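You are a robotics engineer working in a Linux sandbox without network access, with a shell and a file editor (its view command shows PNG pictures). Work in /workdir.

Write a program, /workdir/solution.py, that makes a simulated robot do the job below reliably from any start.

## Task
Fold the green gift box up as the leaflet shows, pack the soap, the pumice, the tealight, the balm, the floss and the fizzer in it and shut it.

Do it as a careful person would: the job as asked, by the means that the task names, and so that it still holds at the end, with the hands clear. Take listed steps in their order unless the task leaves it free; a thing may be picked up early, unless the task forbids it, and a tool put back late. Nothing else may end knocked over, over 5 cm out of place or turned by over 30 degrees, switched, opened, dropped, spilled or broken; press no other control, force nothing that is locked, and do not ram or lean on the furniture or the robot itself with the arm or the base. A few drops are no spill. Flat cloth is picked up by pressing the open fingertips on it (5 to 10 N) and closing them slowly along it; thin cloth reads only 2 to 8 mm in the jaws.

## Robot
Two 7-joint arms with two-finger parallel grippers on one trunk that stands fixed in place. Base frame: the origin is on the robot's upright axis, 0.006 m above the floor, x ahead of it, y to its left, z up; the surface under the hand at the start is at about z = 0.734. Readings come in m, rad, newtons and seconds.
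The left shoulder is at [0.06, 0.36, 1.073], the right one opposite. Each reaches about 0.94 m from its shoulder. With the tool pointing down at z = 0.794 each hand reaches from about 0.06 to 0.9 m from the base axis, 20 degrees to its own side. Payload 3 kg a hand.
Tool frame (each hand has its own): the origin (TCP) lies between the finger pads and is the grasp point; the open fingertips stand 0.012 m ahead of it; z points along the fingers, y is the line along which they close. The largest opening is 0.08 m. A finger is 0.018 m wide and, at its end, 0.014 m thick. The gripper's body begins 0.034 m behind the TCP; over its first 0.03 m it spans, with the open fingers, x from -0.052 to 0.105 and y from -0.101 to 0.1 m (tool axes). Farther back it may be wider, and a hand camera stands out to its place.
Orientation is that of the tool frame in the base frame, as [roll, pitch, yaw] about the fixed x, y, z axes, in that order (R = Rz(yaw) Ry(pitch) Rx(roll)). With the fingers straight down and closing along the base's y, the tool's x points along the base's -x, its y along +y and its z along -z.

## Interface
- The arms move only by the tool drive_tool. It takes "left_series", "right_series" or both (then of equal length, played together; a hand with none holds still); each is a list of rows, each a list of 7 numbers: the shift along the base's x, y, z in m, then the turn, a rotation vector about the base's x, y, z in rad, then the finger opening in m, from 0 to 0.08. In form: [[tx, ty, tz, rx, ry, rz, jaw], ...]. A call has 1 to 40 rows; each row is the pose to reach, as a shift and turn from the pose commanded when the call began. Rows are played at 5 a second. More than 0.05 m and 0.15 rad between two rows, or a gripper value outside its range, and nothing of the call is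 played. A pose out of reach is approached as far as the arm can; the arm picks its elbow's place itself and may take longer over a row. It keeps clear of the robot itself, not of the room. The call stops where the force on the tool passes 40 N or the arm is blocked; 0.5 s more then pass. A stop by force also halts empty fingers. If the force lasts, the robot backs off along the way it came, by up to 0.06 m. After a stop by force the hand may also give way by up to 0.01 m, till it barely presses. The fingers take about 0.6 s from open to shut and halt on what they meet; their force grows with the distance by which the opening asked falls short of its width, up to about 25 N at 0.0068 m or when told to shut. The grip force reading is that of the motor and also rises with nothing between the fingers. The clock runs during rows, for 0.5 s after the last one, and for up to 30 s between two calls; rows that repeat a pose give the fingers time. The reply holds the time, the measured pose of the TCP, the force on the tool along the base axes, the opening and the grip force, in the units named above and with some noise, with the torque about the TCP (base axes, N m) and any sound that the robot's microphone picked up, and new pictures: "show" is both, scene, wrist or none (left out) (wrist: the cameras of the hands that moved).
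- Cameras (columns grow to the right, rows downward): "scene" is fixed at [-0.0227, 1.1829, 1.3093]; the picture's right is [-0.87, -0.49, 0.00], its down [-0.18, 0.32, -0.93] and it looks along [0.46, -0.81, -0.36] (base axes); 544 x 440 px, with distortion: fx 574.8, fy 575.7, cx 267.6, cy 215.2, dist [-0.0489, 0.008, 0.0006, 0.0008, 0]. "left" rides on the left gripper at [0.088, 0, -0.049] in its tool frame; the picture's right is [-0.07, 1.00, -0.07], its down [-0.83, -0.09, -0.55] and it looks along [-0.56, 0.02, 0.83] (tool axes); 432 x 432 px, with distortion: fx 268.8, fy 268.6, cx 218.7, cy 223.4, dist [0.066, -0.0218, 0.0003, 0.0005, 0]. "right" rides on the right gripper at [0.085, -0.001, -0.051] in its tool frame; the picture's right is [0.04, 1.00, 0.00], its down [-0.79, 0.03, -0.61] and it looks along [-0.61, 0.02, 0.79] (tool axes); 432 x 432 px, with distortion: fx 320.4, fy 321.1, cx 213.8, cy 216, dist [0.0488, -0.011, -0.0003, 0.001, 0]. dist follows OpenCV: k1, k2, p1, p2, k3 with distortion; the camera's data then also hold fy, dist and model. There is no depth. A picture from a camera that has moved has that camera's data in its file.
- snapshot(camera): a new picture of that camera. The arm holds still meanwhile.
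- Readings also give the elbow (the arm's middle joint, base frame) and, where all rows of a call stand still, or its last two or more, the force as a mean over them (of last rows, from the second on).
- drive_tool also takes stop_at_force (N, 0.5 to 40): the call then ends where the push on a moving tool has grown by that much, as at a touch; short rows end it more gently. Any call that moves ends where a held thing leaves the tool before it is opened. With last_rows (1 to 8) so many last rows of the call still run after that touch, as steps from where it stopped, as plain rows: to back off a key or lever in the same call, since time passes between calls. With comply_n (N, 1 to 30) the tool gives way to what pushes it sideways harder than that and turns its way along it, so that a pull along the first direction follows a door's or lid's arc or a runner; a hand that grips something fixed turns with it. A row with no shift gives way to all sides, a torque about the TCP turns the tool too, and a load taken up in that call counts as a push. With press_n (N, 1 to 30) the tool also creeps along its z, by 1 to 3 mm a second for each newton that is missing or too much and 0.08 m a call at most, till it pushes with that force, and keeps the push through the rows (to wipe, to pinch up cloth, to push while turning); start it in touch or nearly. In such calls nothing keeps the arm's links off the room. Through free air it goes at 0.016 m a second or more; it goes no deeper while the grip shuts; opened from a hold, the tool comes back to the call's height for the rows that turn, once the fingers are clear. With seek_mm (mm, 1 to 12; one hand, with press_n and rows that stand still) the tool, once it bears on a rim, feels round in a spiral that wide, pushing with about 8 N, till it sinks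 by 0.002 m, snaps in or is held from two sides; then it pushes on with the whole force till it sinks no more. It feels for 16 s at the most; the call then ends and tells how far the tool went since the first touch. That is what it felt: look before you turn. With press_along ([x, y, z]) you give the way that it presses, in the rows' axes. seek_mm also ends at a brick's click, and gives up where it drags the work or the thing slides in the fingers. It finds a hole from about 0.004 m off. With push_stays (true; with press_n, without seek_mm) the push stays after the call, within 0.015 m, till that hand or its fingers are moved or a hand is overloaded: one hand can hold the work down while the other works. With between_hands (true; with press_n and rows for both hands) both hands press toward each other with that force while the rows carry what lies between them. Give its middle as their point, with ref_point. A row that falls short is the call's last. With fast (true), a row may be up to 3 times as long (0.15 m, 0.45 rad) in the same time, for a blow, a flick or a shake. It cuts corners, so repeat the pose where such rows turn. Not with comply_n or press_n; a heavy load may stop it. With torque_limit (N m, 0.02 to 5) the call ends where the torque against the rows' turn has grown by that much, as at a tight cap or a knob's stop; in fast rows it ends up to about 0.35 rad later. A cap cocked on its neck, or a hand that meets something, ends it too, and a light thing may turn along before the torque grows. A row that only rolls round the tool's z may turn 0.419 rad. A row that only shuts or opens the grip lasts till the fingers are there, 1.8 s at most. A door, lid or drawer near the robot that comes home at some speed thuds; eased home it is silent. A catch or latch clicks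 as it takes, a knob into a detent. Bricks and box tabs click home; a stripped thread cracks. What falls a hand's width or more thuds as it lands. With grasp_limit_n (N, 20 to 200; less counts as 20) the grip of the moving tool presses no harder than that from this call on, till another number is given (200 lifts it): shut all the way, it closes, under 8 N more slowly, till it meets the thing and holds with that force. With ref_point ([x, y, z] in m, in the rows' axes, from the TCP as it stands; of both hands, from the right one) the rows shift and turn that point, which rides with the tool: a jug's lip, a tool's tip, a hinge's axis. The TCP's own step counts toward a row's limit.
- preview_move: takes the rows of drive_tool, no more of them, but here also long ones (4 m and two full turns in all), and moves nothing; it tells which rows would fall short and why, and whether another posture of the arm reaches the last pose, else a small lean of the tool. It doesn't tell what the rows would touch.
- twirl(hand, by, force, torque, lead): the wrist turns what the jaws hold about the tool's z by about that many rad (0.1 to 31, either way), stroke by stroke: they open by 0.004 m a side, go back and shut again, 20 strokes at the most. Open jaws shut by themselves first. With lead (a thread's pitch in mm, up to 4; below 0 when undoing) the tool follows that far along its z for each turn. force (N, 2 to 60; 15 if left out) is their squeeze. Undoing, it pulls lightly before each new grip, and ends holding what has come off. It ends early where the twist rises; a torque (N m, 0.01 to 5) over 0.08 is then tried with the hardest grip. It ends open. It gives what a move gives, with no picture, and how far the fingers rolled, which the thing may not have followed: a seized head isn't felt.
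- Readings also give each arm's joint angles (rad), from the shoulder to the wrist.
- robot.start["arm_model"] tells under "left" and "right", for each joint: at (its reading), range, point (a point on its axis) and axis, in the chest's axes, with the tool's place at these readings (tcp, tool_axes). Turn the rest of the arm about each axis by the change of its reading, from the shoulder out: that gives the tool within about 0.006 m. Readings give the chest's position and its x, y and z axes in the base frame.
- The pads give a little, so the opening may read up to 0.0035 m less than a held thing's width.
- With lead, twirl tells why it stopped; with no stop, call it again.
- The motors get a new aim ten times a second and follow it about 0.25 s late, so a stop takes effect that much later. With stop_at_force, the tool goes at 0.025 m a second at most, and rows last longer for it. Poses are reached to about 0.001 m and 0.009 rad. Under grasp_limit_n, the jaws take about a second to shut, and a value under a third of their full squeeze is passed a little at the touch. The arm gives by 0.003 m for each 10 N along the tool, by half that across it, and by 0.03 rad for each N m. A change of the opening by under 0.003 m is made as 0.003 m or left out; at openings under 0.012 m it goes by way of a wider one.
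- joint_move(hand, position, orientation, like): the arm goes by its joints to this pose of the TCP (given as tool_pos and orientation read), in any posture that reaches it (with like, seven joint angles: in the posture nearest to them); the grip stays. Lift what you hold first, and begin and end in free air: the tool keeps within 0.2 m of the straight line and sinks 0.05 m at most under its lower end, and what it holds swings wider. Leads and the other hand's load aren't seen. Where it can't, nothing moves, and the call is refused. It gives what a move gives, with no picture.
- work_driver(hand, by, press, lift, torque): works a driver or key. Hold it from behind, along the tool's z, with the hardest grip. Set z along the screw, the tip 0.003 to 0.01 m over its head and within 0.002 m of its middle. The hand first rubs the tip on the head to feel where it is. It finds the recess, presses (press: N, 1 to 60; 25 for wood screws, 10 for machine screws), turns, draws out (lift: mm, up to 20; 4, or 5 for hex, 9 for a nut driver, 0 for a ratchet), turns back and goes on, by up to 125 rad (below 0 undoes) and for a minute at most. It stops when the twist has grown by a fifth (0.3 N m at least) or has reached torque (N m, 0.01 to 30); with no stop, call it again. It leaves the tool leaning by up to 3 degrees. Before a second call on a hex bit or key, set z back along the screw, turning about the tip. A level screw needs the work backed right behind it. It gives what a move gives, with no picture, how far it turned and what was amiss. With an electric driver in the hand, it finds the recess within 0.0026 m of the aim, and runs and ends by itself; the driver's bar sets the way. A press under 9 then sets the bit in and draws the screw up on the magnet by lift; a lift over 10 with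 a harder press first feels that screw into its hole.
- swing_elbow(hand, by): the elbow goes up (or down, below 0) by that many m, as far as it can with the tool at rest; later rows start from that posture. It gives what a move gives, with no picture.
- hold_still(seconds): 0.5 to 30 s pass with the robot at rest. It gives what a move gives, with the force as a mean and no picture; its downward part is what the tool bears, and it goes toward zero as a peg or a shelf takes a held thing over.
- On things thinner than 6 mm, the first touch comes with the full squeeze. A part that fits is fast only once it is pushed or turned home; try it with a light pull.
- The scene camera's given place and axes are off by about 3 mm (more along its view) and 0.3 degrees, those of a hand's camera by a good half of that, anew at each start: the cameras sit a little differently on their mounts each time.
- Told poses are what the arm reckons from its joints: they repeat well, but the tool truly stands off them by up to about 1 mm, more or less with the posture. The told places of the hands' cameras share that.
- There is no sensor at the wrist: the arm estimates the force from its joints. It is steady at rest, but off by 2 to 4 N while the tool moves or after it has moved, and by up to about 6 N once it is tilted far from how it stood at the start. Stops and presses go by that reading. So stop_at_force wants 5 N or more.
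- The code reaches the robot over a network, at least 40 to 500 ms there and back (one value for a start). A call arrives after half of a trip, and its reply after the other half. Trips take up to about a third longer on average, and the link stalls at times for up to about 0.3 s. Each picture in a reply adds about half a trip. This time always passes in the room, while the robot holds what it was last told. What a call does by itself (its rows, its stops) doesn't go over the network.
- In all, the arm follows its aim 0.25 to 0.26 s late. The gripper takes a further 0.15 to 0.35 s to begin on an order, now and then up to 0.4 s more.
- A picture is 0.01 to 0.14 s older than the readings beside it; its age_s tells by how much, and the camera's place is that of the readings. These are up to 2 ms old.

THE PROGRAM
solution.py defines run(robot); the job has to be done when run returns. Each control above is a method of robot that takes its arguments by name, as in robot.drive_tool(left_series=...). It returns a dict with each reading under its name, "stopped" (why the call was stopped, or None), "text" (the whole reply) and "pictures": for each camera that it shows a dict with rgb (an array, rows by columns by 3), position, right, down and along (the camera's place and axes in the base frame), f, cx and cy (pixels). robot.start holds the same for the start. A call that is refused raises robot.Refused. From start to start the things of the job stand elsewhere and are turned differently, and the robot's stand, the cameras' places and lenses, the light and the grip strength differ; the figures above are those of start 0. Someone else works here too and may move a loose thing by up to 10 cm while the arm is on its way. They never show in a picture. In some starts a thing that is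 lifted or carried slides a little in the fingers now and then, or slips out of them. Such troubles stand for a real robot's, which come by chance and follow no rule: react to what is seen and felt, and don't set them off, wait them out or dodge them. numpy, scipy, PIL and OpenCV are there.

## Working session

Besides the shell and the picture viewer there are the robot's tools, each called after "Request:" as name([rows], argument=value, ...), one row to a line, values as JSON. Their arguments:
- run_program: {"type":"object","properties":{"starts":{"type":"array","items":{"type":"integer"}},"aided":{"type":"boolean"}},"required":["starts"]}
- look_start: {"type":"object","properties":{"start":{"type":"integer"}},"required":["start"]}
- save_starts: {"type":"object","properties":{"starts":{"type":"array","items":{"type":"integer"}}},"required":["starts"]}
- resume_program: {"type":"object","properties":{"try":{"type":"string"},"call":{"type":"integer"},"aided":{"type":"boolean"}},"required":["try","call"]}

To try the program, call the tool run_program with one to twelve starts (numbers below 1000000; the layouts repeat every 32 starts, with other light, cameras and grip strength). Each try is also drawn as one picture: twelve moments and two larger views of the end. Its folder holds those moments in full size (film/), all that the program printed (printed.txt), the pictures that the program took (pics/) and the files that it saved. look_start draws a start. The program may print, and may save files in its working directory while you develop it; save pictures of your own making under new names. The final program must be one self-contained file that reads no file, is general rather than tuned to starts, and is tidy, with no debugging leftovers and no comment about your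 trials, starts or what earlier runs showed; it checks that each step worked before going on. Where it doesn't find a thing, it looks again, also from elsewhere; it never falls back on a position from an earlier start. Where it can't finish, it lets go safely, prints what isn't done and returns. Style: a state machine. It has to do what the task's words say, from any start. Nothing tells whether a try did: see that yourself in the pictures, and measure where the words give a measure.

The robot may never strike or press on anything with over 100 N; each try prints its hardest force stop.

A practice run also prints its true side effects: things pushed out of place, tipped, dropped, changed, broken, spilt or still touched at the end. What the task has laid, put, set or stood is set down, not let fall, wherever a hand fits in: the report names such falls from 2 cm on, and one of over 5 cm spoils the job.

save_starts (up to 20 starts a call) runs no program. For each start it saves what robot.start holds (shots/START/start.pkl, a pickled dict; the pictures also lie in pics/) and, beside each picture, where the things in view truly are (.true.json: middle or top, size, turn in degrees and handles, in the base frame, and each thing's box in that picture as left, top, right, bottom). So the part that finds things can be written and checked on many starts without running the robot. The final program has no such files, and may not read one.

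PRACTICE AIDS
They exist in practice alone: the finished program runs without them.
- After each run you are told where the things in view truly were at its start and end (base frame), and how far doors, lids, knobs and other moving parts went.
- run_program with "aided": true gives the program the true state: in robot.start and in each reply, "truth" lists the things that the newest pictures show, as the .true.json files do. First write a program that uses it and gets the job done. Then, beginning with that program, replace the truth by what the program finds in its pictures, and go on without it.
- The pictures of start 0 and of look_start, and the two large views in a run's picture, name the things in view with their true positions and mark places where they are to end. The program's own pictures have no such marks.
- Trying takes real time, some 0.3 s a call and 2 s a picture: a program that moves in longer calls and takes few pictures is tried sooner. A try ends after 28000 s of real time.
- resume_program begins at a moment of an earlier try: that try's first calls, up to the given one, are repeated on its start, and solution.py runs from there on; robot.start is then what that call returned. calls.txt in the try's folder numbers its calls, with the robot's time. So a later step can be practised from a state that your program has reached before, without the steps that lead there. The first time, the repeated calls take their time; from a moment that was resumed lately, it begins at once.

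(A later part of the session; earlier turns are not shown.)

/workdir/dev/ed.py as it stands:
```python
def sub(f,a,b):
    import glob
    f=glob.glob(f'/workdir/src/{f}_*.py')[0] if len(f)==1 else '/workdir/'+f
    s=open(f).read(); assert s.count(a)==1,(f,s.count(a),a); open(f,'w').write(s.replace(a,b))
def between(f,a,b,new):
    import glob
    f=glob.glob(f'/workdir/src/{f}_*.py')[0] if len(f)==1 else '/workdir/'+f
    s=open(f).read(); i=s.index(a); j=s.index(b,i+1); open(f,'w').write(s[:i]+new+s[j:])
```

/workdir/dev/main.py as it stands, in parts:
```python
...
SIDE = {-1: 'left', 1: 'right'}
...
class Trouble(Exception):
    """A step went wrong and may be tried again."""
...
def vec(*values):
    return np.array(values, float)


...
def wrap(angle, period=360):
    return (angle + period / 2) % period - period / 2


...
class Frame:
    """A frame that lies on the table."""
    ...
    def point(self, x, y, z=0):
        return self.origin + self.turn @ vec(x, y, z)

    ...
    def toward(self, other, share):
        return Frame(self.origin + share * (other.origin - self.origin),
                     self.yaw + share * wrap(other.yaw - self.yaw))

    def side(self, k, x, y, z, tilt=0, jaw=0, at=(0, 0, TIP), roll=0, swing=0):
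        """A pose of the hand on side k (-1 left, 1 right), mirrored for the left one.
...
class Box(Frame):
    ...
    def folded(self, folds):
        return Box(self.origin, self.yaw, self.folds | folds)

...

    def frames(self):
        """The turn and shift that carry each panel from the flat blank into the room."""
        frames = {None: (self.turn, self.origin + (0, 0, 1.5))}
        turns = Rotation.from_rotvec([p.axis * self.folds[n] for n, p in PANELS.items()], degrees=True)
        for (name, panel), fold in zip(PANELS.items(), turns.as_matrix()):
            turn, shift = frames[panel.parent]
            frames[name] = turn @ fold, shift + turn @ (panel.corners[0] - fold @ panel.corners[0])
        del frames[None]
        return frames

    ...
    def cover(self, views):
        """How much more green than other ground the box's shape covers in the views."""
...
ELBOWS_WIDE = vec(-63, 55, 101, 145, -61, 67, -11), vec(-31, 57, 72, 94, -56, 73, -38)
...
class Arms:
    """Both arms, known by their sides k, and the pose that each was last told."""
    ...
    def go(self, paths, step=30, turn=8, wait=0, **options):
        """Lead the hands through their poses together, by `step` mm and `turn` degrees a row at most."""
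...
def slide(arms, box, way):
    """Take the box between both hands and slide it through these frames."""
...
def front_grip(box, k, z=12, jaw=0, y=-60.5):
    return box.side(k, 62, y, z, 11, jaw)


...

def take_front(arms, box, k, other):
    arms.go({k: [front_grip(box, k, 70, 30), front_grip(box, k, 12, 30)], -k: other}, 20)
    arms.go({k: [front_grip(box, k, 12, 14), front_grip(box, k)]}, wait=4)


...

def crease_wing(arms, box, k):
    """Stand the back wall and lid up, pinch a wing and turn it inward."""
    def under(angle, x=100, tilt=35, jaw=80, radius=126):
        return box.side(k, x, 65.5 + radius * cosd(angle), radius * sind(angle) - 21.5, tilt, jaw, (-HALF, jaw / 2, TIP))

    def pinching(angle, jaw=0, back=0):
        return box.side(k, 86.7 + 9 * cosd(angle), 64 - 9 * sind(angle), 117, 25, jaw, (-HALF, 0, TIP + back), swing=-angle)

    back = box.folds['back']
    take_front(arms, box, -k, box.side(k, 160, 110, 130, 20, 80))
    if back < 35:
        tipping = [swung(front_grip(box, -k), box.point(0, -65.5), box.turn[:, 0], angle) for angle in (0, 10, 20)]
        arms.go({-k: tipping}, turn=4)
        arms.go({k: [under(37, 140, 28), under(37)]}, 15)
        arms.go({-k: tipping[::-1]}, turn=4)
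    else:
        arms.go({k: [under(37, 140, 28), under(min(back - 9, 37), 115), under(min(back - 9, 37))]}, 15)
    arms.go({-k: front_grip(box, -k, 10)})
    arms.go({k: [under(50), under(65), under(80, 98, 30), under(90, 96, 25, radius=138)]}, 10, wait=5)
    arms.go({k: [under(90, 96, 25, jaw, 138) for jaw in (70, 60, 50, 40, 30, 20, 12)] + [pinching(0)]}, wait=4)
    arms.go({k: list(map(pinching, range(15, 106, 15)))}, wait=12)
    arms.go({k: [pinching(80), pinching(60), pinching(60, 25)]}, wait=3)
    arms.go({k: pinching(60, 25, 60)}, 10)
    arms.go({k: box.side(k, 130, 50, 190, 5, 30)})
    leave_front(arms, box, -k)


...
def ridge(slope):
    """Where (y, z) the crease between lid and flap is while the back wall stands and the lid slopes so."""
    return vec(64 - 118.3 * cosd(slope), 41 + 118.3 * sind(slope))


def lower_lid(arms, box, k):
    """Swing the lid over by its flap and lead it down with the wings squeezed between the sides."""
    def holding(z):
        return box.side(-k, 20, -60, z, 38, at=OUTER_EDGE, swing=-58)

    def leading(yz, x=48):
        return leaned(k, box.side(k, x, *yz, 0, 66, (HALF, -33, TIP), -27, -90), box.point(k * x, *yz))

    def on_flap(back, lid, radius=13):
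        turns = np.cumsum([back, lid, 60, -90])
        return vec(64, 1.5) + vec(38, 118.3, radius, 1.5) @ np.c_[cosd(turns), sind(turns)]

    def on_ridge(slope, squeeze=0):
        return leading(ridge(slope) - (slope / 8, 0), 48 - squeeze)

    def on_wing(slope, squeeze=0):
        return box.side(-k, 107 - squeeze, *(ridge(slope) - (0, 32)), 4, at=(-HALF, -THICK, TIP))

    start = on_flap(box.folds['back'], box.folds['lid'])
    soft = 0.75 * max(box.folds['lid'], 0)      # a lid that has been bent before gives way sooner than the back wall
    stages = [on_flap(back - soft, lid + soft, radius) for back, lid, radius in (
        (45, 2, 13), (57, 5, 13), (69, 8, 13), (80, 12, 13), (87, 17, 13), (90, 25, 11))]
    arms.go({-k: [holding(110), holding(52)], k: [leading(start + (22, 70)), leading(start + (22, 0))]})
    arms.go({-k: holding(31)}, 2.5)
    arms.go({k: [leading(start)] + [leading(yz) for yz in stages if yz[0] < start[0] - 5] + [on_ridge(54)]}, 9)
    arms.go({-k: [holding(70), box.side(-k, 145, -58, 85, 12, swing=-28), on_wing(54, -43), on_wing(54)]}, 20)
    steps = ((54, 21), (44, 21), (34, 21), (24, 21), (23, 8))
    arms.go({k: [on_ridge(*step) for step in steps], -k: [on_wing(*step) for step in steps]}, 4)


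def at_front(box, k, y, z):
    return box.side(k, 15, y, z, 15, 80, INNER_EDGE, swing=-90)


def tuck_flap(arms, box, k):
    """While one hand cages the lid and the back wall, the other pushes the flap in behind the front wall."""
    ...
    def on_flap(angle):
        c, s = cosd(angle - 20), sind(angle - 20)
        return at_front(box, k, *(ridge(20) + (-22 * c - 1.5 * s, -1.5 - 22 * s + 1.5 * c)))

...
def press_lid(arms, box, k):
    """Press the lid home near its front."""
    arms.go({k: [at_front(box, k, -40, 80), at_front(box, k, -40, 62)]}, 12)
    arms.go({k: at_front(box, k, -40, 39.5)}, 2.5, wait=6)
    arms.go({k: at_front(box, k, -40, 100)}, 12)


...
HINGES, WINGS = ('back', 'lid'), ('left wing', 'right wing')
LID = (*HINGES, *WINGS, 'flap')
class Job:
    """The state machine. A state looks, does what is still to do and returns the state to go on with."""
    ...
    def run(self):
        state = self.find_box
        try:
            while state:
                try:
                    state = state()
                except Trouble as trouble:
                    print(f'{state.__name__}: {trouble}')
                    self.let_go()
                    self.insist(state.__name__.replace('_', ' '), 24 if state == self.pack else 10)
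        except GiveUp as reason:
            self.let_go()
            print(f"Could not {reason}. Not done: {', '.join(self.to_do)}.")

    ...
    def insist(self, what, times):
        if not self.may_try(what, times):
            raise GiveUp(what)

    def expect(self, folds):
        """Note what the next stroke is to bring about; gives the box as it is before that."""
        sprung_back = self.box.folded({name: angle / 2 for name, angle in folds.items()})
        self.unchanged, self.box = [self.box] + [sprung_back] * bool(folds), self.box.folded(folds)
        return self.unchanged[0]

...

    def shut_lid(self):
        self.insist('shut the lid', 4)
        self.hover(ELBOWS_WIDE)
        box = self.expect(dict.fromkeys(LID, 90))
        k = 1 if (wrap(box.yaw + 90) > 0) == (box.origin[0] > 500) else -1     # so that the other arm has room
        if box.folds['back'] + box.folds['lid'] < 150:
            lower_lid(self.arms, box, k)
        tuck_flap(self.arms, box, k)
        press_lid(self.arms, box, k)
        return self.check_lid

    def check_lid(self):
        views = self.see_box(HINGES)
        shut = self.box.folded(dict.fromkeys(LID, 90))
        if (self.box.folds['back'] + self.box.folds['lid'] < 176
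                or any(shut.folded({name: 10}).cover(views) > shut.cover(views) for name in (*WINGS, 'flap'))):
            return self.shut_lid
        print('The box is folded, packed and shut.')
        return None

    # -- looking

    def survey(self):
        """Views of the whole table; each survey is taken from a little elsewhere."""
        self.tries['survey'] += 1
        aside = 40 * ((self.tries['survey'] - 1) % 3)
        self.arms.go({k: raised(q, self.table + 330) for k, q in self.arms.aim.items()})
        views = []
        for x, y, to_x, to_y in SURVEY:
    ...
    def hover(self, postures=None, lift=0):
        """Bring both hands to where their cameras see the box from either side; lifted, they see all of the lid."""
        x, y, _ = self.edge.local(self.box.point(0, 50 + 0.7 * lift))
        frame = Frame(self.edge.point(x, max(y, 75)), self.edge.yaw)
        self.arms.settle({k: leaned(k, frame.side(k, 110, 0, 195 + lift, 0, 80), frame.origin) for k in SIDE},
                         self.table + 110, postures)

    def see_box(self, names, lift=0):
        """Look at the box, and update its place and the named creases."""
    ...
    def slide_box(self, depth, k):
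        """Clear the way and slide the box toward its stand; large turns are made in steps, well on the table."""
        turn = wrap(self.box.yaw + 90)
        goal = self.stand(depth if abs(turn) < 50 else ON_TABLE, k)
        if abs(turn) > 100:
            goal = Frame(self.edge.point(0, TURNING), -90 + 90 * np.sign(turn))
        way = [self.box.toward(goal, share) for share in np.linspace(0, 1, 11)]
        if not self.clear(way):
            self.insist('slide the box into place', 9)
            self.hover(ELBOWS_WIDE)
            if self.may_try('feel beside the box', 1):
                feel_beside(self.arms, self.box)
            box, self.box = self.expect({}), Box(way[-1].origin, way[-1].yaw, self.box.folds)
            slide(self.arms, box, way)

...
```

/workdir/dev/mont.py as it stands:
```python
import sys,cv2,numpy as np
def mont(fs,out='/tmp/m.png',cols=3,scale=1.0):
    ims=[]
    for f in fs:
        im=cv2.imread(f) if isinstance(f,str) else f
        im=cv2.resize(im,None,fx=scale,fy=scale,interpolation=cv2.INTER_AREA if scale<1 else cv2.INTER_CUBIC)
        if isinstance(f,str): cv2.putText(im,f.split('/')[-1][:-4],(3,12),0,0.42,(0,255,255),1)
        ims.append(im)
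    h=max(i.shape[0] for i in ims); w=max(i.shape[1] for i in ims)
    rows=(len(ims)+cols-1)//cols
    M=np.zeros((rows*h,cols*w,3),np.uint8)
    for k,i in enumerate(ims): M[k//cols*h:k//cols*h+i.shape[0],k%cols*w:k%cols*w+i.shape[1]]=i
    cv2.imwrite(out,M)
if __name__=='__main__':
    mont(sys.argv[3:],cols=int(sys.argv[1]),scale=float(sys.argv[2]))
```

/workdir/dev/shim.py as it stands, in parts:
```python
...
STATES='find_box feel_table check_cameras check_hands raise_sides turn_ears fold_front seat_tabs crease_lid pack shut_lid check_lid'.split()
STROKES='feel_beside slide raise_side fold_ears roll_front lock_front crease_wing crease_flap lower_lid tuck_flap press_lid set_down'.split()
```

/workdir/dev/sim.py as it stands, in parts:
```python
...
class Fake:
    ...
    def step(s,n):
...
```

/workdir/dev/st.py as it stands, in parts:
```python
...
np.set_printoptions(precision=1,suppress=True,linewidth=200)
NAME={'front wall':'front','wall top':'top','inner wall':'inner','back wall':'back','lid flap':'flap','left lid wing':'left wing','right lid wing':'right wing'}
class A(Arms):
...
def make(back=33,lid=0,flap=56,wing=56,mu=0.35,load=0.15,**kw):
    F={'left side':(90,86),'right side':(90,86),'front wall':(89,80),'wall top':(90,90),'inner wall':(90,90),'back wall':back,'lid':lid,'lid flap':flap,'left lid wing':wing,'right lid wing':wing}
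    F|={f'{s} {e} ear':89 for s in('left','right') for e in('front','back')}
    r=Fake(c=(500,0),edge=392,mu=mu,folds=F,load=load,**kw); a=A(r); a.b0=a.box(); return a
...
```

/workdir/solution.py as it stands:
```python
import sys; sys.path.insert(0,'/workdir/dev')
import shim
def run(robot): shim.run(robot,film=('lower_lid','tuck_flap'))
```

```bash
cd /workdir/dev; python - <<'E'
from ed import *
sub('e',"return leading(ridge(slope) - (slope / 8, 0), 48 - squeeze)","return leading(ridge(slope) + sag - (slope / 8, 0), 48 - squeeze)")
sub('e',"*(ridge(slope) - (0, 32)), 4","*(ridge(slope) + sag - (0, 32)), 4")
sub('e',"""    start = on_flap(box.folds['back'], box.folds['lid'])
    soft = 0.75 * max(box.folds['lid'], 0)      # a lid that has been bent before gives way sooner than the back wall
""","""    soft = 0.75 * max(box.folds['lid'], 0)      # a lid that has been bent before gives way sooner than the back wall
    start, sag = on_flap(box.folds['back'], box.folds['lid']), soft * vec(0.6, -0.15)
""")
between('e',"def take_front(","def crease_wing(",'''def take_front(arms, box, k, other, z=12):
    arms.go({k: [front_grip(box, k, 70, 30), front_grip(box, k, z, 30)], -k: other}, 20)
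    arms.go({k: [front_grip(box, k, z, 14), front_grip(box, k, z)]}, wait=4)


def leave_front(arms, box, k, z=12):
    arms.go({k: front_grip(box, k, z, 30)}, wait=3)
    arms.go({k: front_grip(box, k, 70, 30)}, 20)


def draw(arms, box, way):
    """Take the box by the top of its front wall, clear of the lid and the things, and draw it through these frames."""
    k = -1 if wrap(box.yaw + 90) > 0 else 1
    take_front(arms, box, k, way[-1].side(-k, 300, 50, 195, 0, 80), 26)
    arms.go({k: [front_grip(frame, k, 26) for frame in way]}, 8, 3, wait=1)
    leave_front(arms, way[-1], k, 26)


''')
sub('g',"            slide(self.arms, box, way)","            (draw if box.folds['back'] + box.folds['lid'] > 15 else slide)(self.arms, box, way)")
sub('g',"{name: angle / 2 for name","{name: 0.6 * angle for name")
sub('g',"""24 if state == self.pack else 10)
""","""24 if state == self.pack else 10)
                    state = self.check_lid if state == self.shut_lid else state
""")
between('g',"    def shut_lid(self):","    # -- looking",'''    def shut_lid(self):
        self.insist('shut the lid', 5)
        self.hover(ELBOWS_WIDE)
        box = self.expect(dict.fromkeys(LID, 90))
        k = 1 if (wrap(box.yaw + 90) > 0) == (box.origin[0] > 500) else -1     # so that the other arm has room
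        if box.lid_turn() < 150:
            lower_lid(self.arms, box, k)
        else:
            self.arms.go({k: at_front(box, k, -110, 115)})
        tuck_flap(self.arms, box, k)
        press_lid(self.arms, box, k)
        return self.check_lid

    def check_lid(self):
        views = self.see_box(HINGES)
        if self.box.lid_turn() < 150:
            self.see_box(LID, lift=50)
            return self.pack
        shut = self.box.folded(dict.fromkeys(LID, 90))
        left_out = any(shut.folded({name: 10}).cover(views) > shut.cover(views) for name in (*WINGS, 'flap'))
        if left_out or self.box.lid_turn() < 176:
            return self.shut_lid
        print('The box is folded, packed and shut.')
        return None

''')
sub('g',"box.folds['back'] + box.folds['lid'] > 15","box.lid_turn() > 15")
sub('b',"""    def frames(self):""","""    def lid_turn(self):
        return self.folds['back'] + self.folds['lid']

    def frames(self):""")
E
./mk; cat > st5.py <<'E'
from st import *
from multiprocessing import Pool
def one(x):
    mu,ba,li,e=x
    a=make(ba,li,mu=mu); r=a.robot; r.top[r.names.index('back wall')]=np.radians(90); r.step(300); b=a.box(); b=b.folded(dict(back=b.folds['back']-.76*e,lid=b.folds['lid']+e)); lower_lid(a,b,-1); tuck_flap(a,b,-1); press_lid(a,b,-1)
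    f=a.box().folds; return '+' if min(f[n] for n in LID)>80 else '-'
for e in (0,-8,8):
  print(e,''.join(Pool(2).map(one,[(mu,ba,li,e) for mu in (.3,.4,.5) for ba,li in ((33,0),(15,27),(36,35),(44,47),(44,54))])))
a=make(40,40); b=a.box(); g=Frame(b.point(80,-10),b.yaw-45); a.go({k:b.side(k,110,50,195) for k in SIDE}); main.draw(a,b,[b.toward(g,s) for s in np.linspace(0,1,11)]); print(a.log)
E
python st5.py; cat exp2.py drops; sed -i 's/feel_beside slide /feel_beside slide draw /' shim.py
```

```text
0 +++++++++-++++-
-8 +----+----+----
8 ++++-++++-++++-
['<modu ba40 li40 fl56 w56,56 [0. 0.] 0', 'take_ ba40 li40 fl56 w56,56 [0. 0.] 0', 'take_ ba40 li40 fl56 w56,56 [0. 1.] 0', 'draw ba38 li40 fl56 w56,56 [80. -9.] -45', 'leave ba38 li40 fl56 w56,56 [80. -9.] -45', 'leave ba38 li40 fl56 w56,56 [80. -9.] -45']
import shim,main
from main import *
DROPS={}
carry=Job.carry
def carryx(self,k,laid,goal):
    d=DROPS.get(laid.name)
    if not d or not is_inside(self.box,laid.place): return carry(self,k,laid,goal)
    x,y=d.pop(0); x*=k if abs(x)>70 else 1
    start, lead = opened(self.arms.aim[k], 0), goal[:3] - laid.place
    self.arms.go({k: [np.r_[point + lead, start[3:]] for point in lift_way(self.box, k, start[:3] - lead)]+[np.r_[self.box.point(k*140,0,48)+lead,goal[3:]],np.r_[self.box.point(x,y,48)+lead,goal[3:]]]}, 24)
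    print('DROP',laid.name,x,y); self.arms.go({k:opened(self.arms.aim[k],self.arms.measured(k)[6]+6)},wait=4)
    raise Trouble('let go on purpose')
Job.carry=carryx
fall=main.find_fallen
def ff(name,views,floor,others):
    t=fall(name,views,floor,others)
    if t is None: print('FALLEN none'); return t
    job=sys._getframe(1).f_locals['self']; u=job.arms.robot.T[name]
    print('FALLEN',job.arms.robot.n,name,job.box.local(t.place),t.face,t.plain,f'{t.score:.2f}','true',job.box.local(1000*np.array(u['centre'])),u['tilt'],name in job.arms.robot.fresh); return t
import sys; main.find_fallen=ff
#!/bin/bash
cd /workdir/dev; ./use "resume=('$1',$2)$4"; sed -i "s/^import shim/import shim,exp2; exp2.DROPS.update($3)/" ../solution.py
```

```bash
cd /workdir/dev; python - <<'E'
from ed import *
sub('e',"soft = 0.75 * max(box.folds['lid'], 0)      #","soft = 0.9 * max(box.folds['lid'], 0)       #")
E
./mk; sed -i 's/(0,-8,8)/(0,-6,6)/' st5.py; python st5.py | head -3
cat > exp3.py <<'E'
import shim,main
from main import *
N=[0]; tuck=main.tuck_flap; SPIN=[0]
def t(arms,box,k):
    N[0]+=1
    if N[0]==1: raise Trouble('on purpose')
    tuck(arms,box,k)
main.tuck_flap=t
lg=Job.let_go
def let(self):
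    lg(self)
    if SPIN[0]:
        b=self.box; g=Frame(b.point(-60*np.sign(SPIN[0]),40),b.yaw+SPIN[0]); SPIN[0]=0; self.hover(); draw(self.arms,b,[b.toward(g,s) for s in np.linspace(0,1,11)])
Job.let_go=let
E
./use "resume=('077_start135',417),film=('lower_lid','tuck_flap','draw')"; sed -i "s/^import shim/import shim,exp3; exp3.SPIN[0]=35/" ../solution.py; grep -c . ../runs/077_start135/calls.txt
```

```text
0 ++++-++++-++++-
-6 ++++-++++-++-+-
6 ++++-++++-++++-
439
```

Request:
resume_program(try="077_start135", call=417, aided=true)

```text
start 135: the program ran to its end; ended at 868 s after 13 calls; force stops 1, the hardest at 63 N; side effects: gift lid is still touched; picture: runs/078_start135/film.png
truly, at the start (base frame, m): green gift box middle [0.568, 0.012, 0.743], turned -111.0 degrees; soap middle [0.749, 0.186, 0.751], turned 145.0 degrees; green gift box inside top [0.57, 0.011, 0.745], turned -111.0 degrees; pumice middle [0.395, 0.244, 0.751], turned 177.0 degrees; tealight middle [0.528, -0.158, 0.75], turned 146.0 degrees; balm middle [0.608, -0.187, 0.751], turned -88.0 degrees; floss middle [0.455, -0.206, 0.75], turned -57.0 degrees; fizzer middle [0.449, 0.308, 0.752], turned 121.0 degrees; green gift box right back ear middle [0.606, -0.12, 0.743], turned to 0.0 degrees (shut 90.0, open 0.0); green gift box right side middle [0.529, -0.092, 0.743], turned to 0.0 degrees (shut 90.0, open 0.0); green gift box right lid wing middle [0.686, -0.14, 0.743], turned to 0.0 degrees (shut 90.0, open 0.0); green gift box right front ear middle [0.45, -0.062, 0.743], turned to 0.0 degrees (shut 90.0, open 0.0); green gift box back wall middle [0.646, -0.017, 0.743], turned to -0.0 degrees (shut 90.0, open 0.0); green gift box lid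 middle [0.719, -0.045, 0.743], turned to -0.0 degrees (shut 90.0, open 0.0); green gift box front wall middle [0.49, 0.041, 0.743], turned to -0.0 degrees (shut 90.0, open 0.0); green gift box wall top middle [0.469, 0.049, 0.743], turned to -0.0 degrees (shut 90.0, open 0.0)
truly, at the end (base frame, m): green gift box middle [0.471, 0.006, 0.743], turned -81.0 degrees; soap middle [0.449, 0.006, 0.754], turned -172.0 degrees; pumice middle [0.449, 0.055, 0.754], turned -109.0 degrees; balm middle [0.496, 0.051, 0.754], turned -141.0 degrees; floss middle [0.462, -0.046, 0.753], turned -127.0 degrees; green gift box left lid wing middle [0.461, 0.093, 0.769], turned to 87.7 degrees (shut 90.0, open 0.0); green gift box wall top middle [0.41, -0.003, 0.781], turned to 91.1 degrees (shut 90.0, open 0.0); green gift box lid flap middle [0.404, -0.004, 0.784], turned to 5.6 degrees (shut 90.0, open 0.0); green gift box left side middle [0.457, 0.096, 0.763], turned to 91.7 degrees (shut 90.0, open 0.0); green gift box inner wall middle [0.414, -0.002, 0.763], turned to 87.8 degrees (shut 90.0, open 0.0); green gift box front wall middle [0.407, -0.004, 0.763], turned to 89.2 degrees (shut 90.0, open 0.0); green gift box lid middle [0.477, 0.007, 0.783], turned to 89.8 degrees (shut 90.0, open 0.0); green gift box left back ear middle [0.521, 0.084, 0.762], turned to 89.4 degrees (shut 90.0, open 0.0); green gift box back wall middle [0.535, 0.016, 0.763], turned to 88.4 degrees (shut 90.0, open 0.0); green gift box right lid wing middle [0.487, -0.08, 0.769], turned to 86.7 degrees (shut 90.0, open 0.0); green gift box right side middle [0.484, -0.085, 0.763], turned to 89.0 degrees (shut 90.0, open 0.0)
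truly, parts that move: green gift box right back ear turns from 90 (shut) to 0 (open) degrees: 0 at the start, -63.5 to 156.8 on the way, 90.1 at the end; green gift box right side turns from 90 (shut) to 0 (open) degrees: 0 at the start, -0.1 to 155.7 on the way, 89 at the end; green gift box right lid wing turns from 90 (shut) to 0 (open) degrees: 0 at the start, 0 to 104 on the way, 86.7 at the end; green gift box right front ear turns from 90 (shut) to 0 (open) degrees: 0 at the start, -63.5 to 159.7 on the way, 89.5 at the end; green gift box back wall turns from 90 (shut) to 0 (open) degrees: -0 at the start, -0.2 to 90.6 on the way, 88.4 at the end; green gift box lid turns from 90 (shut) to 0 (open) degrees: -0 at the start, -0.4 to 89.8 on the way, 89.8 at the end; green gift box front wall turns from 90 (shut) to 0 (open) degrees: -0 at the start, -0.1 to 91.6 on the way, 89.2 at the end; green gift box wall top turns from 90 (shut) to 0 (open) degrees: -0 at the start, -0 to 98.6 on the way, 91.1 at the end
```

```bash
cd /workdir; cat runs/078_start135/log.txt | cut -c1-250; dev/d 078_start135 400 500
```

```text
> shut_lid 417 t825  lower_lid -1 F 7 29 
shut_lid: on purpose
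Traceback (most recent call last):
  File "/workdir/dev/main.py", line 1165, in run
    state = state()
  File "/workdir/dev/shim.py", line 40, in g
    print(f'> {name} {spy.n} t{spy.t:.0f}',end=''); return f(self)
                                                           ~^^^^^^
  File "/workdir/dev/main.py", line 1329, in shut_lid
    tuck_flap(self.arms, box, k)
    ~~~~~~~~~^^^^^^^^^^^^^^^^^^^
  File "/workdir/dev/shim.py", line 75, in g
    try: r=f(*a,**k)
           ~^^^^^^^^
  File "/workdir/dev/exp3.py", line 6, in t
    if N[0]==1: raise Trouble('on purpose')
                ^^^^^^^^^^^^^^^^^^^^^^^^^^^
main.Trouble: on purpose

During handling of the above exception, another exception occurred:

Traceback (most recent call last):
  File "/workdir/dev/shim.py", line 100, in run
    try: job.run()
         ~~~~~~~^^
  File "/workdir/dev/main.py", line 1168, in run
    self.let_go()
    ~~~~~~~~~~~^^
  File "/workdir/dev/exp3.py", line 13, in let
    b=self.box; g=Frame(b.point(-60*np.sign(SPIN[0]),40),b.yaw+SPIN[0]); SPIN[0]=0; self.hover(); draw(self.arms,b,[b.toward(g,s) for s in np.linspace(0,1,11)])
                                                                                                  ~~~~^^^^^^^^^^^^^^^^^^^^^^^^^^^^^^^^^^^^^^^^^^^^^^^^^^^^^^^^^^
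  File "/workdir/dev/main.py", line 913, in draw
    take_front(arms, box, k, way[-1].side(-k, 300, 50, 195, 0, 80), 26)
    ~~~~~~~~~~^^^^^^^^^^^^^^^^^^^^^^^^^^^^^^^^^^^^^^^^^^^^^^^^^^^^^^^^^
  File "/workdir/dev/main.py", line 901, in take_front
    arms.go({k: [front_grip(box, k, 70, 30), front_grip(box, k, z, 30)], -k: other}, 20)
    ~~~~~~~^^^^^^^^^^^^^^^^^^^^^^^^^^^^^^^^^^^^^^^^^^^^^^^^^^^^^^^^^^^^^^^^^^^^^^^^^^^^^
  File "/workdir/dev/main.py", line 687, in go
    self.play(rows[:40], options)
    ~~~~~~~~~^^^^^^^^^^^^^^^^^^^^
  File "/workdir/dev/shim.py", line 84, in playx
    try: play(self,rows,options)
         ~~~~^^^^^^^^^^^^^^^^^^^
  File "/workdir/dev/main.py", line 701, in play
    self.order('drive_tool', rows[-1], **series, **options)
    ~~~~~~~~~~^^^^^^^^^^^^^^^^^^^^^^^^^^^^^^^^^^^^^^^^^^^^^
  File "/workdir/dev/main.py", line 712, in order
    raise Trouble(self.reply['stopped'] or 'a pose is out of reach')
main.Trouble: stopped in row 14 (left hand): the force on the tool passed its limit at 63 N (the readings are from after the stop); the commanded pose is now the measured one
end 430 868 cpu 1
418 travel 716 |[-0. -0.3 0.8] F[ 1 -1 1] w80.0 |[ 0. -0. 0.2] F[ 0 2 -1] w80.0 
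419 lower_lid 987 |[ 0.2 -0.3 -0.4] F[1 0 1] w66.0 |[ 0.1 -0.4 -0.6] F[ 0 3 -2] w0.0 to82 in97 fr89 fl57 lw56 rs89 ls92 rbe87 ba33 lbe87 [0.473, 0.009, 0.743] -84.0 0
420 lower_lid 988 |[-0.2 -0.2 0.6] F[1 1 1] w66.0 |[0.3 0.4 9.6] F[ 4 0 29] w0.0 to91 in88 fr89 fl57 lw56 rs89 ls92 rbe87 ba33 rw56 [0.473, 0.009, 0.743] -84.0 0
421 lower_lid 989 |[-0.9 0.3 2. ] F[0 1 7] w66.2 |[0.1 0.5 9.6] F[ 3 0 28] w0.0 to91 in88 fr89 lw56 fl60 lfe90 rs89 li35 [0.473, 0.009, 0.743] -84.0 0
422 lower_lid 990 |[-0.1 0.3 1.1] F[ 1 -1 4] w66.2 |[-0.5 -0. 0. ] F[ 0 1 -2] w0.0 rw56 lw56 fl59 rs89 li38 ls92 rbe89 lfe90 [0.473, 0.009, 0.743] -84.0 0
423 lower_lid 992 |[ 0.4 -0.3 0.4] F[ 1 -1 1] w66.0 |[-0.1 0. 0.1] F[ 0 2 -3] w0.0 rw86 lw89 rs89 ls92 fl57 to91 li67 in88 fr89 rbe90 lbe90 [0.473, 0.009, 0.743] -83.0 0
424 let_go 1607 |[ 0.4 -0.5 0.4] F[ 1 -1 1] w70.0 |[-0.1 0.2 0.1] F[ 1 2 -3] w0.0 
425 let_go 1607 |[ 0.4 -0.5 0.4] F[ 1 -1 1] w70.0 |[-0.1 0.2 0.1] F[ 0 2 -3] w25.0 
426 let_go 1612 |[0.5 0.4 0.9] F[ 2 -1 0] w70.0 |[-0.1 0.1 0.1] F[ 1 2 -3] w25.0 
427 let_go 1612 |[0.6 0.5 0.6] F[ 2 -1 0] w70.0 |[-0.3 0.3 -0.1] F[ 2 1 -3] w25.0 
428 travel 716 |[-0.3 -0.1 0.4] F[ 1 -1 0] w80.0 |[-0.3 0.2 -0.2] F[ 0 1 -2] w80.0 
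430 take_front 901 |[0. 0. 0.] F[1 2 5] w29.6 |[0. 0. 0.] F[ 2 1 -2] w80.0 
```

```bash
cd /workdir/dev; cat > exp3.py <<'E'
import shim,main,sys
from main import *
N=[0]; go=Arms.go; SPIN=[0]
def g(self,paths,step=30,*a,**kw):
    f=sys._getframe(1)
    if f.f_code.co_name=='lower_lid' and step==4 and not N[0]:
        N[0]=1; L=f.f_locals; k=L['k']; go(self,{k:[L['on_ridge'](s,-6) for s in (44,34,25)],-k:L['on_wing'](54,-43)},4,wait=10); raise Trouble('on purpose')
    go(self,paths,step,*a,**kw)
Arms.go=g
lg=Job.let_go
def let(self):
    lg(self)
    if SPIN[0]:
        b=self.box; g=Frame(b.point(-60*np.sign(SPIN[0]),40),b.yaw+SPIN[0]); SPIN[0]=0; self.hover(); draw(self.arms,b,[b.toward(g,s) for s in np.linspace(0,1,11)])
Job.let_go=let
E
```

```text
(no output)
```

Request:
resume_program(try="077_start135", call=417, aided=true)

```text
start 135: the program ran to its end; ended at 1069 s after 145 calls; force stops 8, the hardest at 54 N; side effects: none; picture: runs/079_start135/film.png
truly, at the start (base frame, m): green gift box middle [0.568, 0.012, 0.743], turned -111.0 degrees; soap middle [0.749, 0.186, 0.751], turned 145.0 degrees; green gift box inside top [0.57, 0.011, 0.745], turned -111.0 degrees; pumice middle [0.395, 0.244, 0.751], turned 177.0 degrees; tealight middle [0.528, -0.158, 0.75], turned 146.0 degrees; balm middle [0.608, -0.187, 0.751], turned -88.0 degrees; floss middle [0.455, -0.206, 0.75], turned -57.0 degrees; fizzer middle [0.449, 0.308, 0.752], turned 121.0 degrees; green gift box right back ear middle [0.606, -0.12, 0.743], turned to 0.0 degrees (shut 90.0, open 0.0); green gift box right side middle [0.529, -0.092, 0.743], turned to 0.0 degrees (shut 90.0, open 0.0); green gift box right lid wing middle [0.686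, -0.14, 0.743], turned to 0.0 degrees (shut 90.0, open 0.0); green gift box right front ear middle [0.45, -0.062, 0.743], turned to 0.0 degrees (shut 90.0, open 0.0); green gift box back wall middle [0.646, -0.017, 0.743], turned to -0.0 degrees (shut 90.0, open 0.0); green gift box lid middle [0.719, -0.045, 0.743], turned to -0.0 degrees (shut 90.0, open 0.0); green gift box front wall middle [0.49, 0.041, 0.743], turned to -0.0 degrees (shut 90.0, open 0.0); green gift box wall top middle [0.469, 0.049, 0.743], turned to -0.0 degrees (shut 90.0, open 0.0)
truly, at the end (base frame, m): green gift box middle [0.592, 0.0, 0.743], turned -16.0 degrees; soap middle [0.585, -0.022, 0.754], turned -105.0 degrees; green gift box inside top [0.593, 0.001, 0.745], turned -16.0 degrees; pumice middle [0.536, -0.001, 0.754], turned -44.0 degrees; tealight middle [0.659, 0.01, 0.753], turned 117.0 degrees; balm middle [0.568, 0.046, 0.754], turned -83.0 degrees; floss middle [0.641, -0.035, 0.753], turned -58.0 degrees; fizzer middle [0.614, 0.027, 0.755], turned -169.0 degrees; green gift box lid flap middle [0.609, 0.057, 0.9], turned to -2.4 degrees (shut 90.0, open 0.0); green gift box lid middle [0.613, 0.074, 0.828], turned to 57.8 degrees (shut 90.0, open 0.0); green gift box left lid wing middle [0.516, 0.101, 0.831], turned to -4.5 degrees (shut 90.0, open 0.0); green gift box wall top middle [0.576, -0.059, 0.781], turned to 91.0 degrees (shut 90.0, open 0.0); green gift box right lid wing middle [0.71, 0.047, 0.831], turned to -6.1 degrees (shut 90.0, open 0.0); green gift box inner wall middle [0.577, -0.055, 0.763], turned to 87.9 degrees (shut 90.0, open 0.0); green gift box front wall middle [0.575, -0.062, 0.763], turned to 89.2 degrees (shut 90.0, open 0.0);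 green gift box right side middle [0.681, -0.025, 0.763], turned to 89.4 degrees (shut 90.0, open 0.0)
truly, parts that move: green gift box right back ear turns from 90 (shut) to 0 (open) degrees: 0 at the start, 0 to 88.8 on the way, 87.4 at the end; green gift box right side turns from 90 (shut) to 0 (open) degrees: 0 at the start, 0 to 89.9 on the way, 89.4 at the end; green gift box right lid wing turns from 90 (shut) to 0 (open) degrees: 0 at the start, -33.6 to 56.5 on the way, -6.1 at the end; green gift box right front ear turns from 90 (shut) to 0 (open) degrees: 0 at the start, 0 to 89.5 on the way, 89.5 at the end; green gift box back wall turns from 90 (shut) to 0 (open) degrees: -0 at the start, -0 to 80.9 on the way, 45.8 at the end; green gift box lid turns from 90 (shut) to 0 (open) degrees: -0 at the start, -0.4 to 102 on the way, 57.8 at the end; green gift box front wall turns from 90 (shut) to 0 (open) degrees: -0 at the start, -0 to 89.3 on the way, 89.2 at the end; green gift box wall top turns from 90 (shut) to 0 (open) degrees: -0 at the start, -0 to 91 on the way, 91 at the end
```

```bash
cd /workdir; cat runs/079_start135/log.txt | cut -c1-250; dev/d 079_start135 423 500 | grep -v "travel\|let_go"
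```

```text
> shut_lid 417 t825shut_lid: on purpose
> check_lid 434 t877  box sup 0.72 err [-0.4 -0.8] -0.7 at [-65. 146.] 35 ba 44 li 34/35
  box sup 0.75 err [-0.4 -0.8] -0.7 at [-65. 146.] 35 ba 45 li 33/35 fl 57/57 lw 42/44 rw 43/44
> pack 443 t884  box sup 0.76 err [-0.4 -0.9] -0.6 at [-65. 146.] 35 ba 43 li 36/35
  in: soap 0.98 e[-0.7 -0.2] 1 w-0 r3; pumi 0.98 e[ 0.6 -1.2] 1 w0 r10; teal 1.00 e[-0.6  1. ] w0 r4; balm 0.96 e[-0.9 -2.9] w-1 r9; flos 0.93 e[-0.8  0.1] -1 w-1 r7; fizz 0.95 e[-1.  0.] w-0 r6;
  draw  F 4 4 
> pack 452 t903  box sup 0.76 err [-0.9 -0.8] -0.2 at [-37. 205.] 33 ba 47 li 59/57
  in: soap 0.97 e[-0.1  0.4] 1 w-0 r5; pumi 0.98 e[ 1.1 -2.1] -2 w0 r11; teal 1.00 e[-0.4  1.6] w0 r3; balm 0.96 e[-1.8 -2.1] w-1 r7; flos 0.92 e[-0.4  0.6] -1 w-1 r6; fizz 0.95 e[-0.1  0. ] w-0 r4;
pack: stopped in row 17 (left hand): the force on the tool passed its limit at 53 N (the readings are from after the stop); the commanded pose is now the measured one
> pack 464 t922  box sup 0.74 err [-1.  -0.4] -0.3 at [-34. 204.] 35 ba 48 li 60/60
  in: soap 0.99 e[-0.6  0.4] 2 w-0 r3; pumi 0.98 e[ 1.9 -1.9] -3 w0 r11; teal 1.00 e[-0.3  1.6] w0 r3; balm 0.97 e[-2.4 -2.6] w-1 r8; flos 0.92 e[ 0.8 -0.8] -4 w-1 r5; fizz 0.94 e[-0. -0.] w-0 r5;
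pack: stopped in row 17 (left hand): the force on the tool passed its limit at 52 N (the readings are from after the stop); the commanded pose is now the measured one
> pack 476 t940  box sup 0.57 err [0.4 1. ] 0.3 at [-30. 212.] 41 ba 50 li 56/60
  in: soap 0.92 e[-0.3 -0.2] -0 w-0 r2; pumi 0.99 e[ 0.3 -1.6] -0 w0 r9; teal 1.00 e[-0.1  1.6] w0 r5; balm 0.97 e[ 1.3 -3.5] w-1 r8; flos 0.96 e[ 0.5 -0.3] -1 w-1 r5; fizz 0.94 e[-1.1 -0.1] w-0 r6;
pack: stopped in row 17 (left hand): the force on the tool passed its limit at 45 N (the readings are from after the stop); the commanded pose is now the measured one
> pack 488 t959  box sup 0.55 err [1.  0.8] 0.1 at [-21. 224.] 40 ba 51 li 53/60
  in: soap 0.95 e[0.3 0.7] 2 w-0 r3; pumi 0.98 e[ 0.9 -1.3] -2 w0 r9; teal 1.00 e[0.3 1.1] w0 r5; balm 0.97 e[ 0.5 -4.5] w-1 r8; flos 0.96 e[0.9 0.1] -1 w-1 r6; fizz 0.95 e[ 0.6 -0.3] w-0 r6;
pack: stopped in row 17 (left hand): the force on the tool passed its limit at 49 N (the readings are from after the stop); the commanded pose is now the measured one
> pack 500 t978  box sup 0.55 err [0.6 0.8] -0.3 at [-13. 207.] 48 ba 50 li 47/60
  in: soap 0.87 e[-0.1  1. ] 0 w-0 r3; pumi 0.98 e[ 1.  -2.2] 3 w0 r8; teal 1.00 e[-0.3  1.6] w0 r4; balm 0.94 e[-2.9 -1.7] w-1 r8; flos 0.96 e[-0.6 -0.5] -0 w-1 r6; fizz 0.95 e[-0.4 -0.2] w-0 r6;
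pack: stopped in row 16 (left hand): the force on the tool passed its limit at 44 N (the readings are from after the stop); the commanded pose is now the measured one
> pack 513 t998  box sup 0.55 err [0.3 0.9] -0.1 at [  0. 218.] 51 ba 51 li 44/60
  in: soap 0.91 e[0.2 0. ] -0 w-0 r2; pumi 0.99 e[ 0.8 -1. ] 1 w0 r9; teal 1.00 e[0.5 0.8] w0 r5; balm 0.90 e[-2.  -2.1] w-1 r7; flos 0.95 e[-0.4 -0.6] -1 w-1 r4; fizz 0.95 e[ 0.1 -0.5] w-0 r6;
pack: stopped in row 16 (left hand): the force on the tool passed its limit at 48 N (the readings are from after the stop); the commanded pose is now the measured one
> pack 525 t1016  box sup 0.46 err [1.2 0.8] -0.6 at [ 17. 226.] 56 ba 51 li 45/60
  in: soap 0.98 e[0.4 1.7] 0 w-0 r3; pumi 0.99 e[ 1.5 -0.8] 1 w0 r7; teal 1.00 e[0. 1.] w0 r5; balm 0.83 e[ 1.6 -4.8] w-1 r6; flos 0.95 e[-0.7 -0.3] 1 w-1 r4; fizz 0.96 e[0.3 0.1] w-0 r5;
pack: stopped in row 15 (left hand): the force on the tool passed its limit at 54 N (the readings are from after the stop); the commanded pose is now the measured one
> pack 537 t1035  box sup 0.43 err [-5.8  4.4] -0.2 at [ 14. 219.] 58 ba 51 li 48/60
  in: soap 0.96 e[-0.6  1.8] -0 w-0 r3; pumi 0.99 e[ 0.5 -1. ] 3 w0 r14; teal 1.00 e[0.1 0.8] w0 r3; balm 0.81 e[ 0.6 -4.6] w-1 r6; flos 0.95 e[-1.4 -0.4] 2 w-1 r-3; fizz 0.95 e[-0.4  0.2] w-0 r5;
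pack: stopped in row 1 (left hand): the force on the tool passed its limit at 47 N (the readings are from after the stop); the commanded pose is now the measured one
> pack 551 t1056  box sup 0.62 err [0.6 0.6] 0.4 at [ 20. 230.] 69 ba 49 li 38/58
  in: soap 0.97 e[-0.6 -0. ] -3 w-0 r1; pumi 0.98 e[ 0.5 -1. ] 0 w0 r7; teal 1.00 e[0.5 0.7] w0 r4; balm 0.78 e[ 1.5 -4.2] w-1 r5; flos 0.90 e[-0.6 -0.5] 1 w-1 r2; fizz 0.96 e[-0.5 -1.2] w-0 r9;
Could not slide the box into place. Not done: shut the box.
end 562 1069 cpu 17
423 g 7 |[-1.2 -0.4 1.3] F[-1 0 5] w66.2 |[-0.4 -0. 0.4] F[-1 2 -2] w0.0 lw28 lfe89 fl59 ls89 rw28 to89 li68 in90 [0.479, 0.014, 0.743] -86.0 0
424 g 8 |[-1.3 0. 1.7] F[2 0 3] w70.2 |[-0.3 -0. 0.3] F[-1 1 -2] w0.0 
425 g 8 |[-1.4 0. 1.7] F[2 0 3] w70.2 |[-0.3 -0. 0.3] F[-1 1 -2] w25.0 
426 g 8 |[-0.2 -0.4 0.6] F[ 1 -2 1] w70.0 |[-0.2 -0. 0.3] F[ 0 2 -2] w25.0 
427 g 8 |[ 0. -0.3 0.5] F[ 1 -2 1] w70.0 |[-0.2 -0.3 0.2] F[ 0 1 -1] w25.0 
428 g 8 |[-0.4 0.2 0.5] F[2 0 1] w80.0 |[-0.7 -0.2 0.2] F[ 0 1 -1] w79.6 
430 g 8 |[-0. -0.3 0. ] F[ 2 -1 2] w29.6 |[-0.7 -0.1 -0.1] F[ 0 2 -2] w79.6 
431 g 8 |[-0. -0.2 0.1] F[ 2 -2 2] w9.0 |[-0.6 -0.2 -0.2] F[ 0 2 -1] w79.6 
432 g 8 |[ 0.3 -0.1 0.2] F[2 0 2] w9.0 |[-0.6 -0.3 -0.2] F[-1 1 -2] w79.6 
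433 g 8 |[ 0.2 -0.1 0.2] F[2 0 2] w30.0 |[-0.6 -0.2 -0.2] F[-1 2 -2] w79.6 
434 g 8 |[ 0. 0.1 -0.3] F[ 2 -1 0] w30.0 |[-0.5 0.2 -0.4] F[ 0 3 -3] w79.6 
435 g 8 |[-0.1 -0.1 0.9] F[ 2 -1 1] w80.0 |[-0.7 -0.1 -0.4] F[-1 3 -3] w79.6 
438 g 8 |[-0. -0.2 0.4] F[0 0 2] w80.0 |[-0.8 -0. -0.6] F[ 1 1 -2] w79.6 
441 g 8 |[0.1 0.1 0.3] F[2 1 0] w80.0 |[-0.8 0.2 -0.2] F[ 1 2 -2] w79.6 
444 g 8 |[-0.2 0.1 0.7] F[ 1 -1 0] w80.0 |[-0.3 0.3 0.5] F[-1 2 -1] w79.6 
447 g 8 |[0. 0.3 0.9] F[ 1 -1 0] w80.0 |[-0.3 0.5 0.3] F[-1 2 -1] w79.6 
448 g 8 |[-0.3 -0.6 1.4] F[0 0 4] w30.4 |[-0.7 -0.2 0.1] F[ 0 2 -2] w79.6 lfe90 to88 fr89 in91 fl58 ls89 lw11 li97 lbe87 [0.539, 0.093, 0.743] -59.0 0
449 g 8 |[-0.3 -0.3 1. ] F[ 1 -1 4] w0.0 |[-0.5 -0.1 0.1] F[ 0 2 -2] w79.6 lfe90 to88 fr89 in91 fl58 ls89 lw10 li98 lbe87 [0.539, 0.093, 0.743] -59.0 0
450 g 8 |[0.7 0. 1.5] F[1 1 1] w0.0 |[-0.5 -0.1 0.1] F[ 0 1 -3] w79.6 lfe90 ls89 to88 fr89 in91 fl58 lw10 li97 lbe87 ba66 [0.563, 0.056, 0.743] -52.0 0
451 g 8 |[ 0.5 -0.1 1.4] F[0 0 1] w30.0 |[-0.6 -0.1 0.1] F[ 0 1 -3] w79.6 lfe90 ls89 to88 fr89 in91 fl58 lw10 li97 lbe87 ba67 [0.563, 0.056, 0.743] -52.0 0
452 g 8 |[0.6 0. 0.1] F[ 1 -2 -1] w30.0 |[-0.5 0. -0. ] F[ 0 1 -3] w79.6 lfe90 to88 ls89 fr89 in91 lw26 lbe86 fl58 li57 [0.563, 0.056, 0.743] -52.0 0
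453 g 8 |[-0. 0.4 0.4] F[1 0 2] w79.6 |[-0.5 0.8 -0.4] F[-1 2 -3] w79.6 
456 g 8 |[0.4 0.3 0.5] F[1 1 1] w79.6 |[ 0.2 0.3 -0.3] F[ 0 2 -2] w79.6 
459 g 8 |[0.5 0.1 0.6] F[1 1 1] w79.6 |[ 0. 0.7 -0.1] F[ 0 1 -3] w79.6 
460 g 8 |[0. 0. 0.] F[0 0 8] w29.6 |[0. 0. 0.] F[ 1 3 -3] w79.6 lfe90 fl56 to88 ls88 lw-6 in91 fr89 li102 lbe87 ba66 [0.562, 0.051, 0.743] -50.0 0
461 g 8 |[-0.7 -0.6 1.6] F[ 1 -1 3] w33.8 |[-0.1 -0.1 0. ] F[ 1 2 -3] w79.6 
462 g 8 |[-0.8 -0.7 1.5] F[ 0 -1 3] w33.8 |[-0.1 -0.2 0. ] F[ 1 2 -3] w79.6 
463 g 8 |[ 0.3 -0.4 -1.1] F[ 1 0 -1] w33.8 |[ 0. -0.1 -0.1] F[ 1 1 -3] w79.6 
464 g 8 |[ 0.3 -0.4 -1.2] F[ 1 0 -1] w33.8 |[-0.1 -0.1 -0.1] F[ 1 2 -3] w79.6 
465 g 8 |[ 0.7 -0.2 -1.3] F[1 0 0] w80.0 |[0. 0.6 0.2] F[ 0 0 -1] w79.6 
468 g 8 |[ 0.9 0.3 -1.4] F[ 2 -1 2] w80.0 |[-0. -0.7 -0.8] F[ 0 3 -2] w79.6 
471 g 8 |[ 1.3 -0.5 -1.4] F[ 2 -1 2] w80.0 |[ 0.6 -0.2 0.4] F[ 0 4 -1] w79.6 
472 g 8 |[0. 0. 0.] F[2 1 4] w29.8 |[0. 0. 0.] F[ 2 1 -1] w79.6 ls90 lw-26 fl3 to89 in90 fr89 li99 lbe94 ba79 rs90 rw-26 [0.569, 0.046, 0.743] -43.0 0
473 g 8 |[-0.5 -0.4 1. ] F[2 0 4] w33.6 |[ 0. -0.1 0. ] F[ 2 1 -2] w79.6 
474 g 8 |[-0.6 -0.4 1. ] F[2 0 4] w33.6 |[ 0. -0.1 0. ] F[ 2 1 -2] w79.6 
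475 g 8 |[-0.5 0.4 -0.1] F[3 1 0] w33.6 |[ 0.2 0. -0.1] F[ 1 0 -1] w79.6 
476 g 8 |[-0.6 0.2 -0.1] F[2 1 0] w33.6 |[ 0.1 0. -0.1] F[ 1 0 -1] w79.6 
477 g 8 |[-0.4 -0. -0.6] F[2 0 0] w80.0 |[ 0.1 -0.4 0.1] F[ 0 2 -2] w79.6 
480 g 8 |[-0.1 0.4 -0.5] F[0 0 1] w80.0 |[-0.5 -0.1 -0.4] F[-2 1 -3] w79.6 
483 g 8 |[-0.2 -0.2 -0.5] F[-1 0 1] w80.0 |[ 0.4 -0.8 -0.4] F[ 0 0 -2] w79.6 
484 g 8 |[0. 0. 0.] F[ 0 -2 6] w30.0 |[0. 0. 0.] F[-1 1 -1] w79.6 lfe90 ls90 to89 lw-28 fr89 in90 li99 lbe89 ba79 rs90 [0.581, 0.04, 0.743] -44.0 0
485 g 8 |[-1.3 0.5 0.9] F[ 0 -1 4] w34.0 |[ 0. 0. -0.1] F[-2 1 -1] w79.6 
486 g 8 |[-0.8 0. 0.9] F[ 0 -1 6] w33.8 |[-0.1 0. 0. ] F[-1 2 -1] w79.6 
487 g 8 |[-0.8 0.7 -0.1] F[2 1 0] w34.2 |[ 0.1 0.1 -0.1] F[1 2 0] w79.6 
488 g 8 |[-0.8 0.5 -0. ] F[1 1 0] w34.2 |[ 0.1 0.1 -0.1] F[1 2 0] w79.6 
489 g 8 |[-0.7 -0. -0.1] F[1 1 0] w80.0 |[-0.2 0.3 -0.5] F[ 0 0 -2] w79.6 
492 g 8 |[-0.5 0.5 -0.2] F[1 1 2] w80.0 |[-0.6 0.7 -0.2] F[ 1 3 -2] w79.6 
495 g 8 |[-0.8 0. -0.1] F[0 0 2] w80.0 |[-0.4 -0.1 -0.3] F[ 1 2 -2] w79.6 
496 g 8 |[0. 0. 0.] F[ 2 -1 6] w30.4 |[0. 0. 0.] F[ 0 1 -2] w79.6 ls90 lw-27 fl-50 to89 in90 fr89 li100 lbe90 ba75 rs90 [0.576, 0.03, 0.743] -38.0 0
497 g 8 |[-0.6 -0.2 1.8] F[ 0 -2 4] w34.8 |[0. 0. 0.] F[ 0 1 -2] w79.6 
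498 g 8 |[-0.6 -0.2 1.8] F[ 0 -2 4] w34.8 |[0. 0. 0.] F[ 0 1 -2] w79.6 
499 g 8 |[ 0.2 1.3 -0.4] F[ 3 0 -1] w34.4 |[ 0.1 0.1 -0.1] F[ 1 2 -2] w79.6 
500 g 8 |[ 0.2 0.9 -0.3] F[ 3 0 -1] w34.4 |[ 0.1 0. -0.1] F[ 1 1 -2] w79.6 
```

```bash
cd /workdir/dev; python - <<'E'
from ed import *
sub('e',"""    take_front(arms, box, k, way[-1].side(-k, 300, 50, 195, 0, 80), 26)
""","""    aside = way[-1].side(-k, 300, 50, 195, 0, 80)
    arms.go({k: [front_grip(box, k, z, 30, -105) for z in (195, 70)], -k: aside}, 20)
    take_front(arms, box, k, aside, 26)
""")
E
./mk; cat ../solution.py
```

```text
import sys; sys.path.insert(0,'/workdir/dev')
import shim,exp3; exp3.SPIN[0]=35
def run(robot): shim.run(robot,resume=('077_start135',417),film=('lower_lid','tuck_flap','draw'))
```

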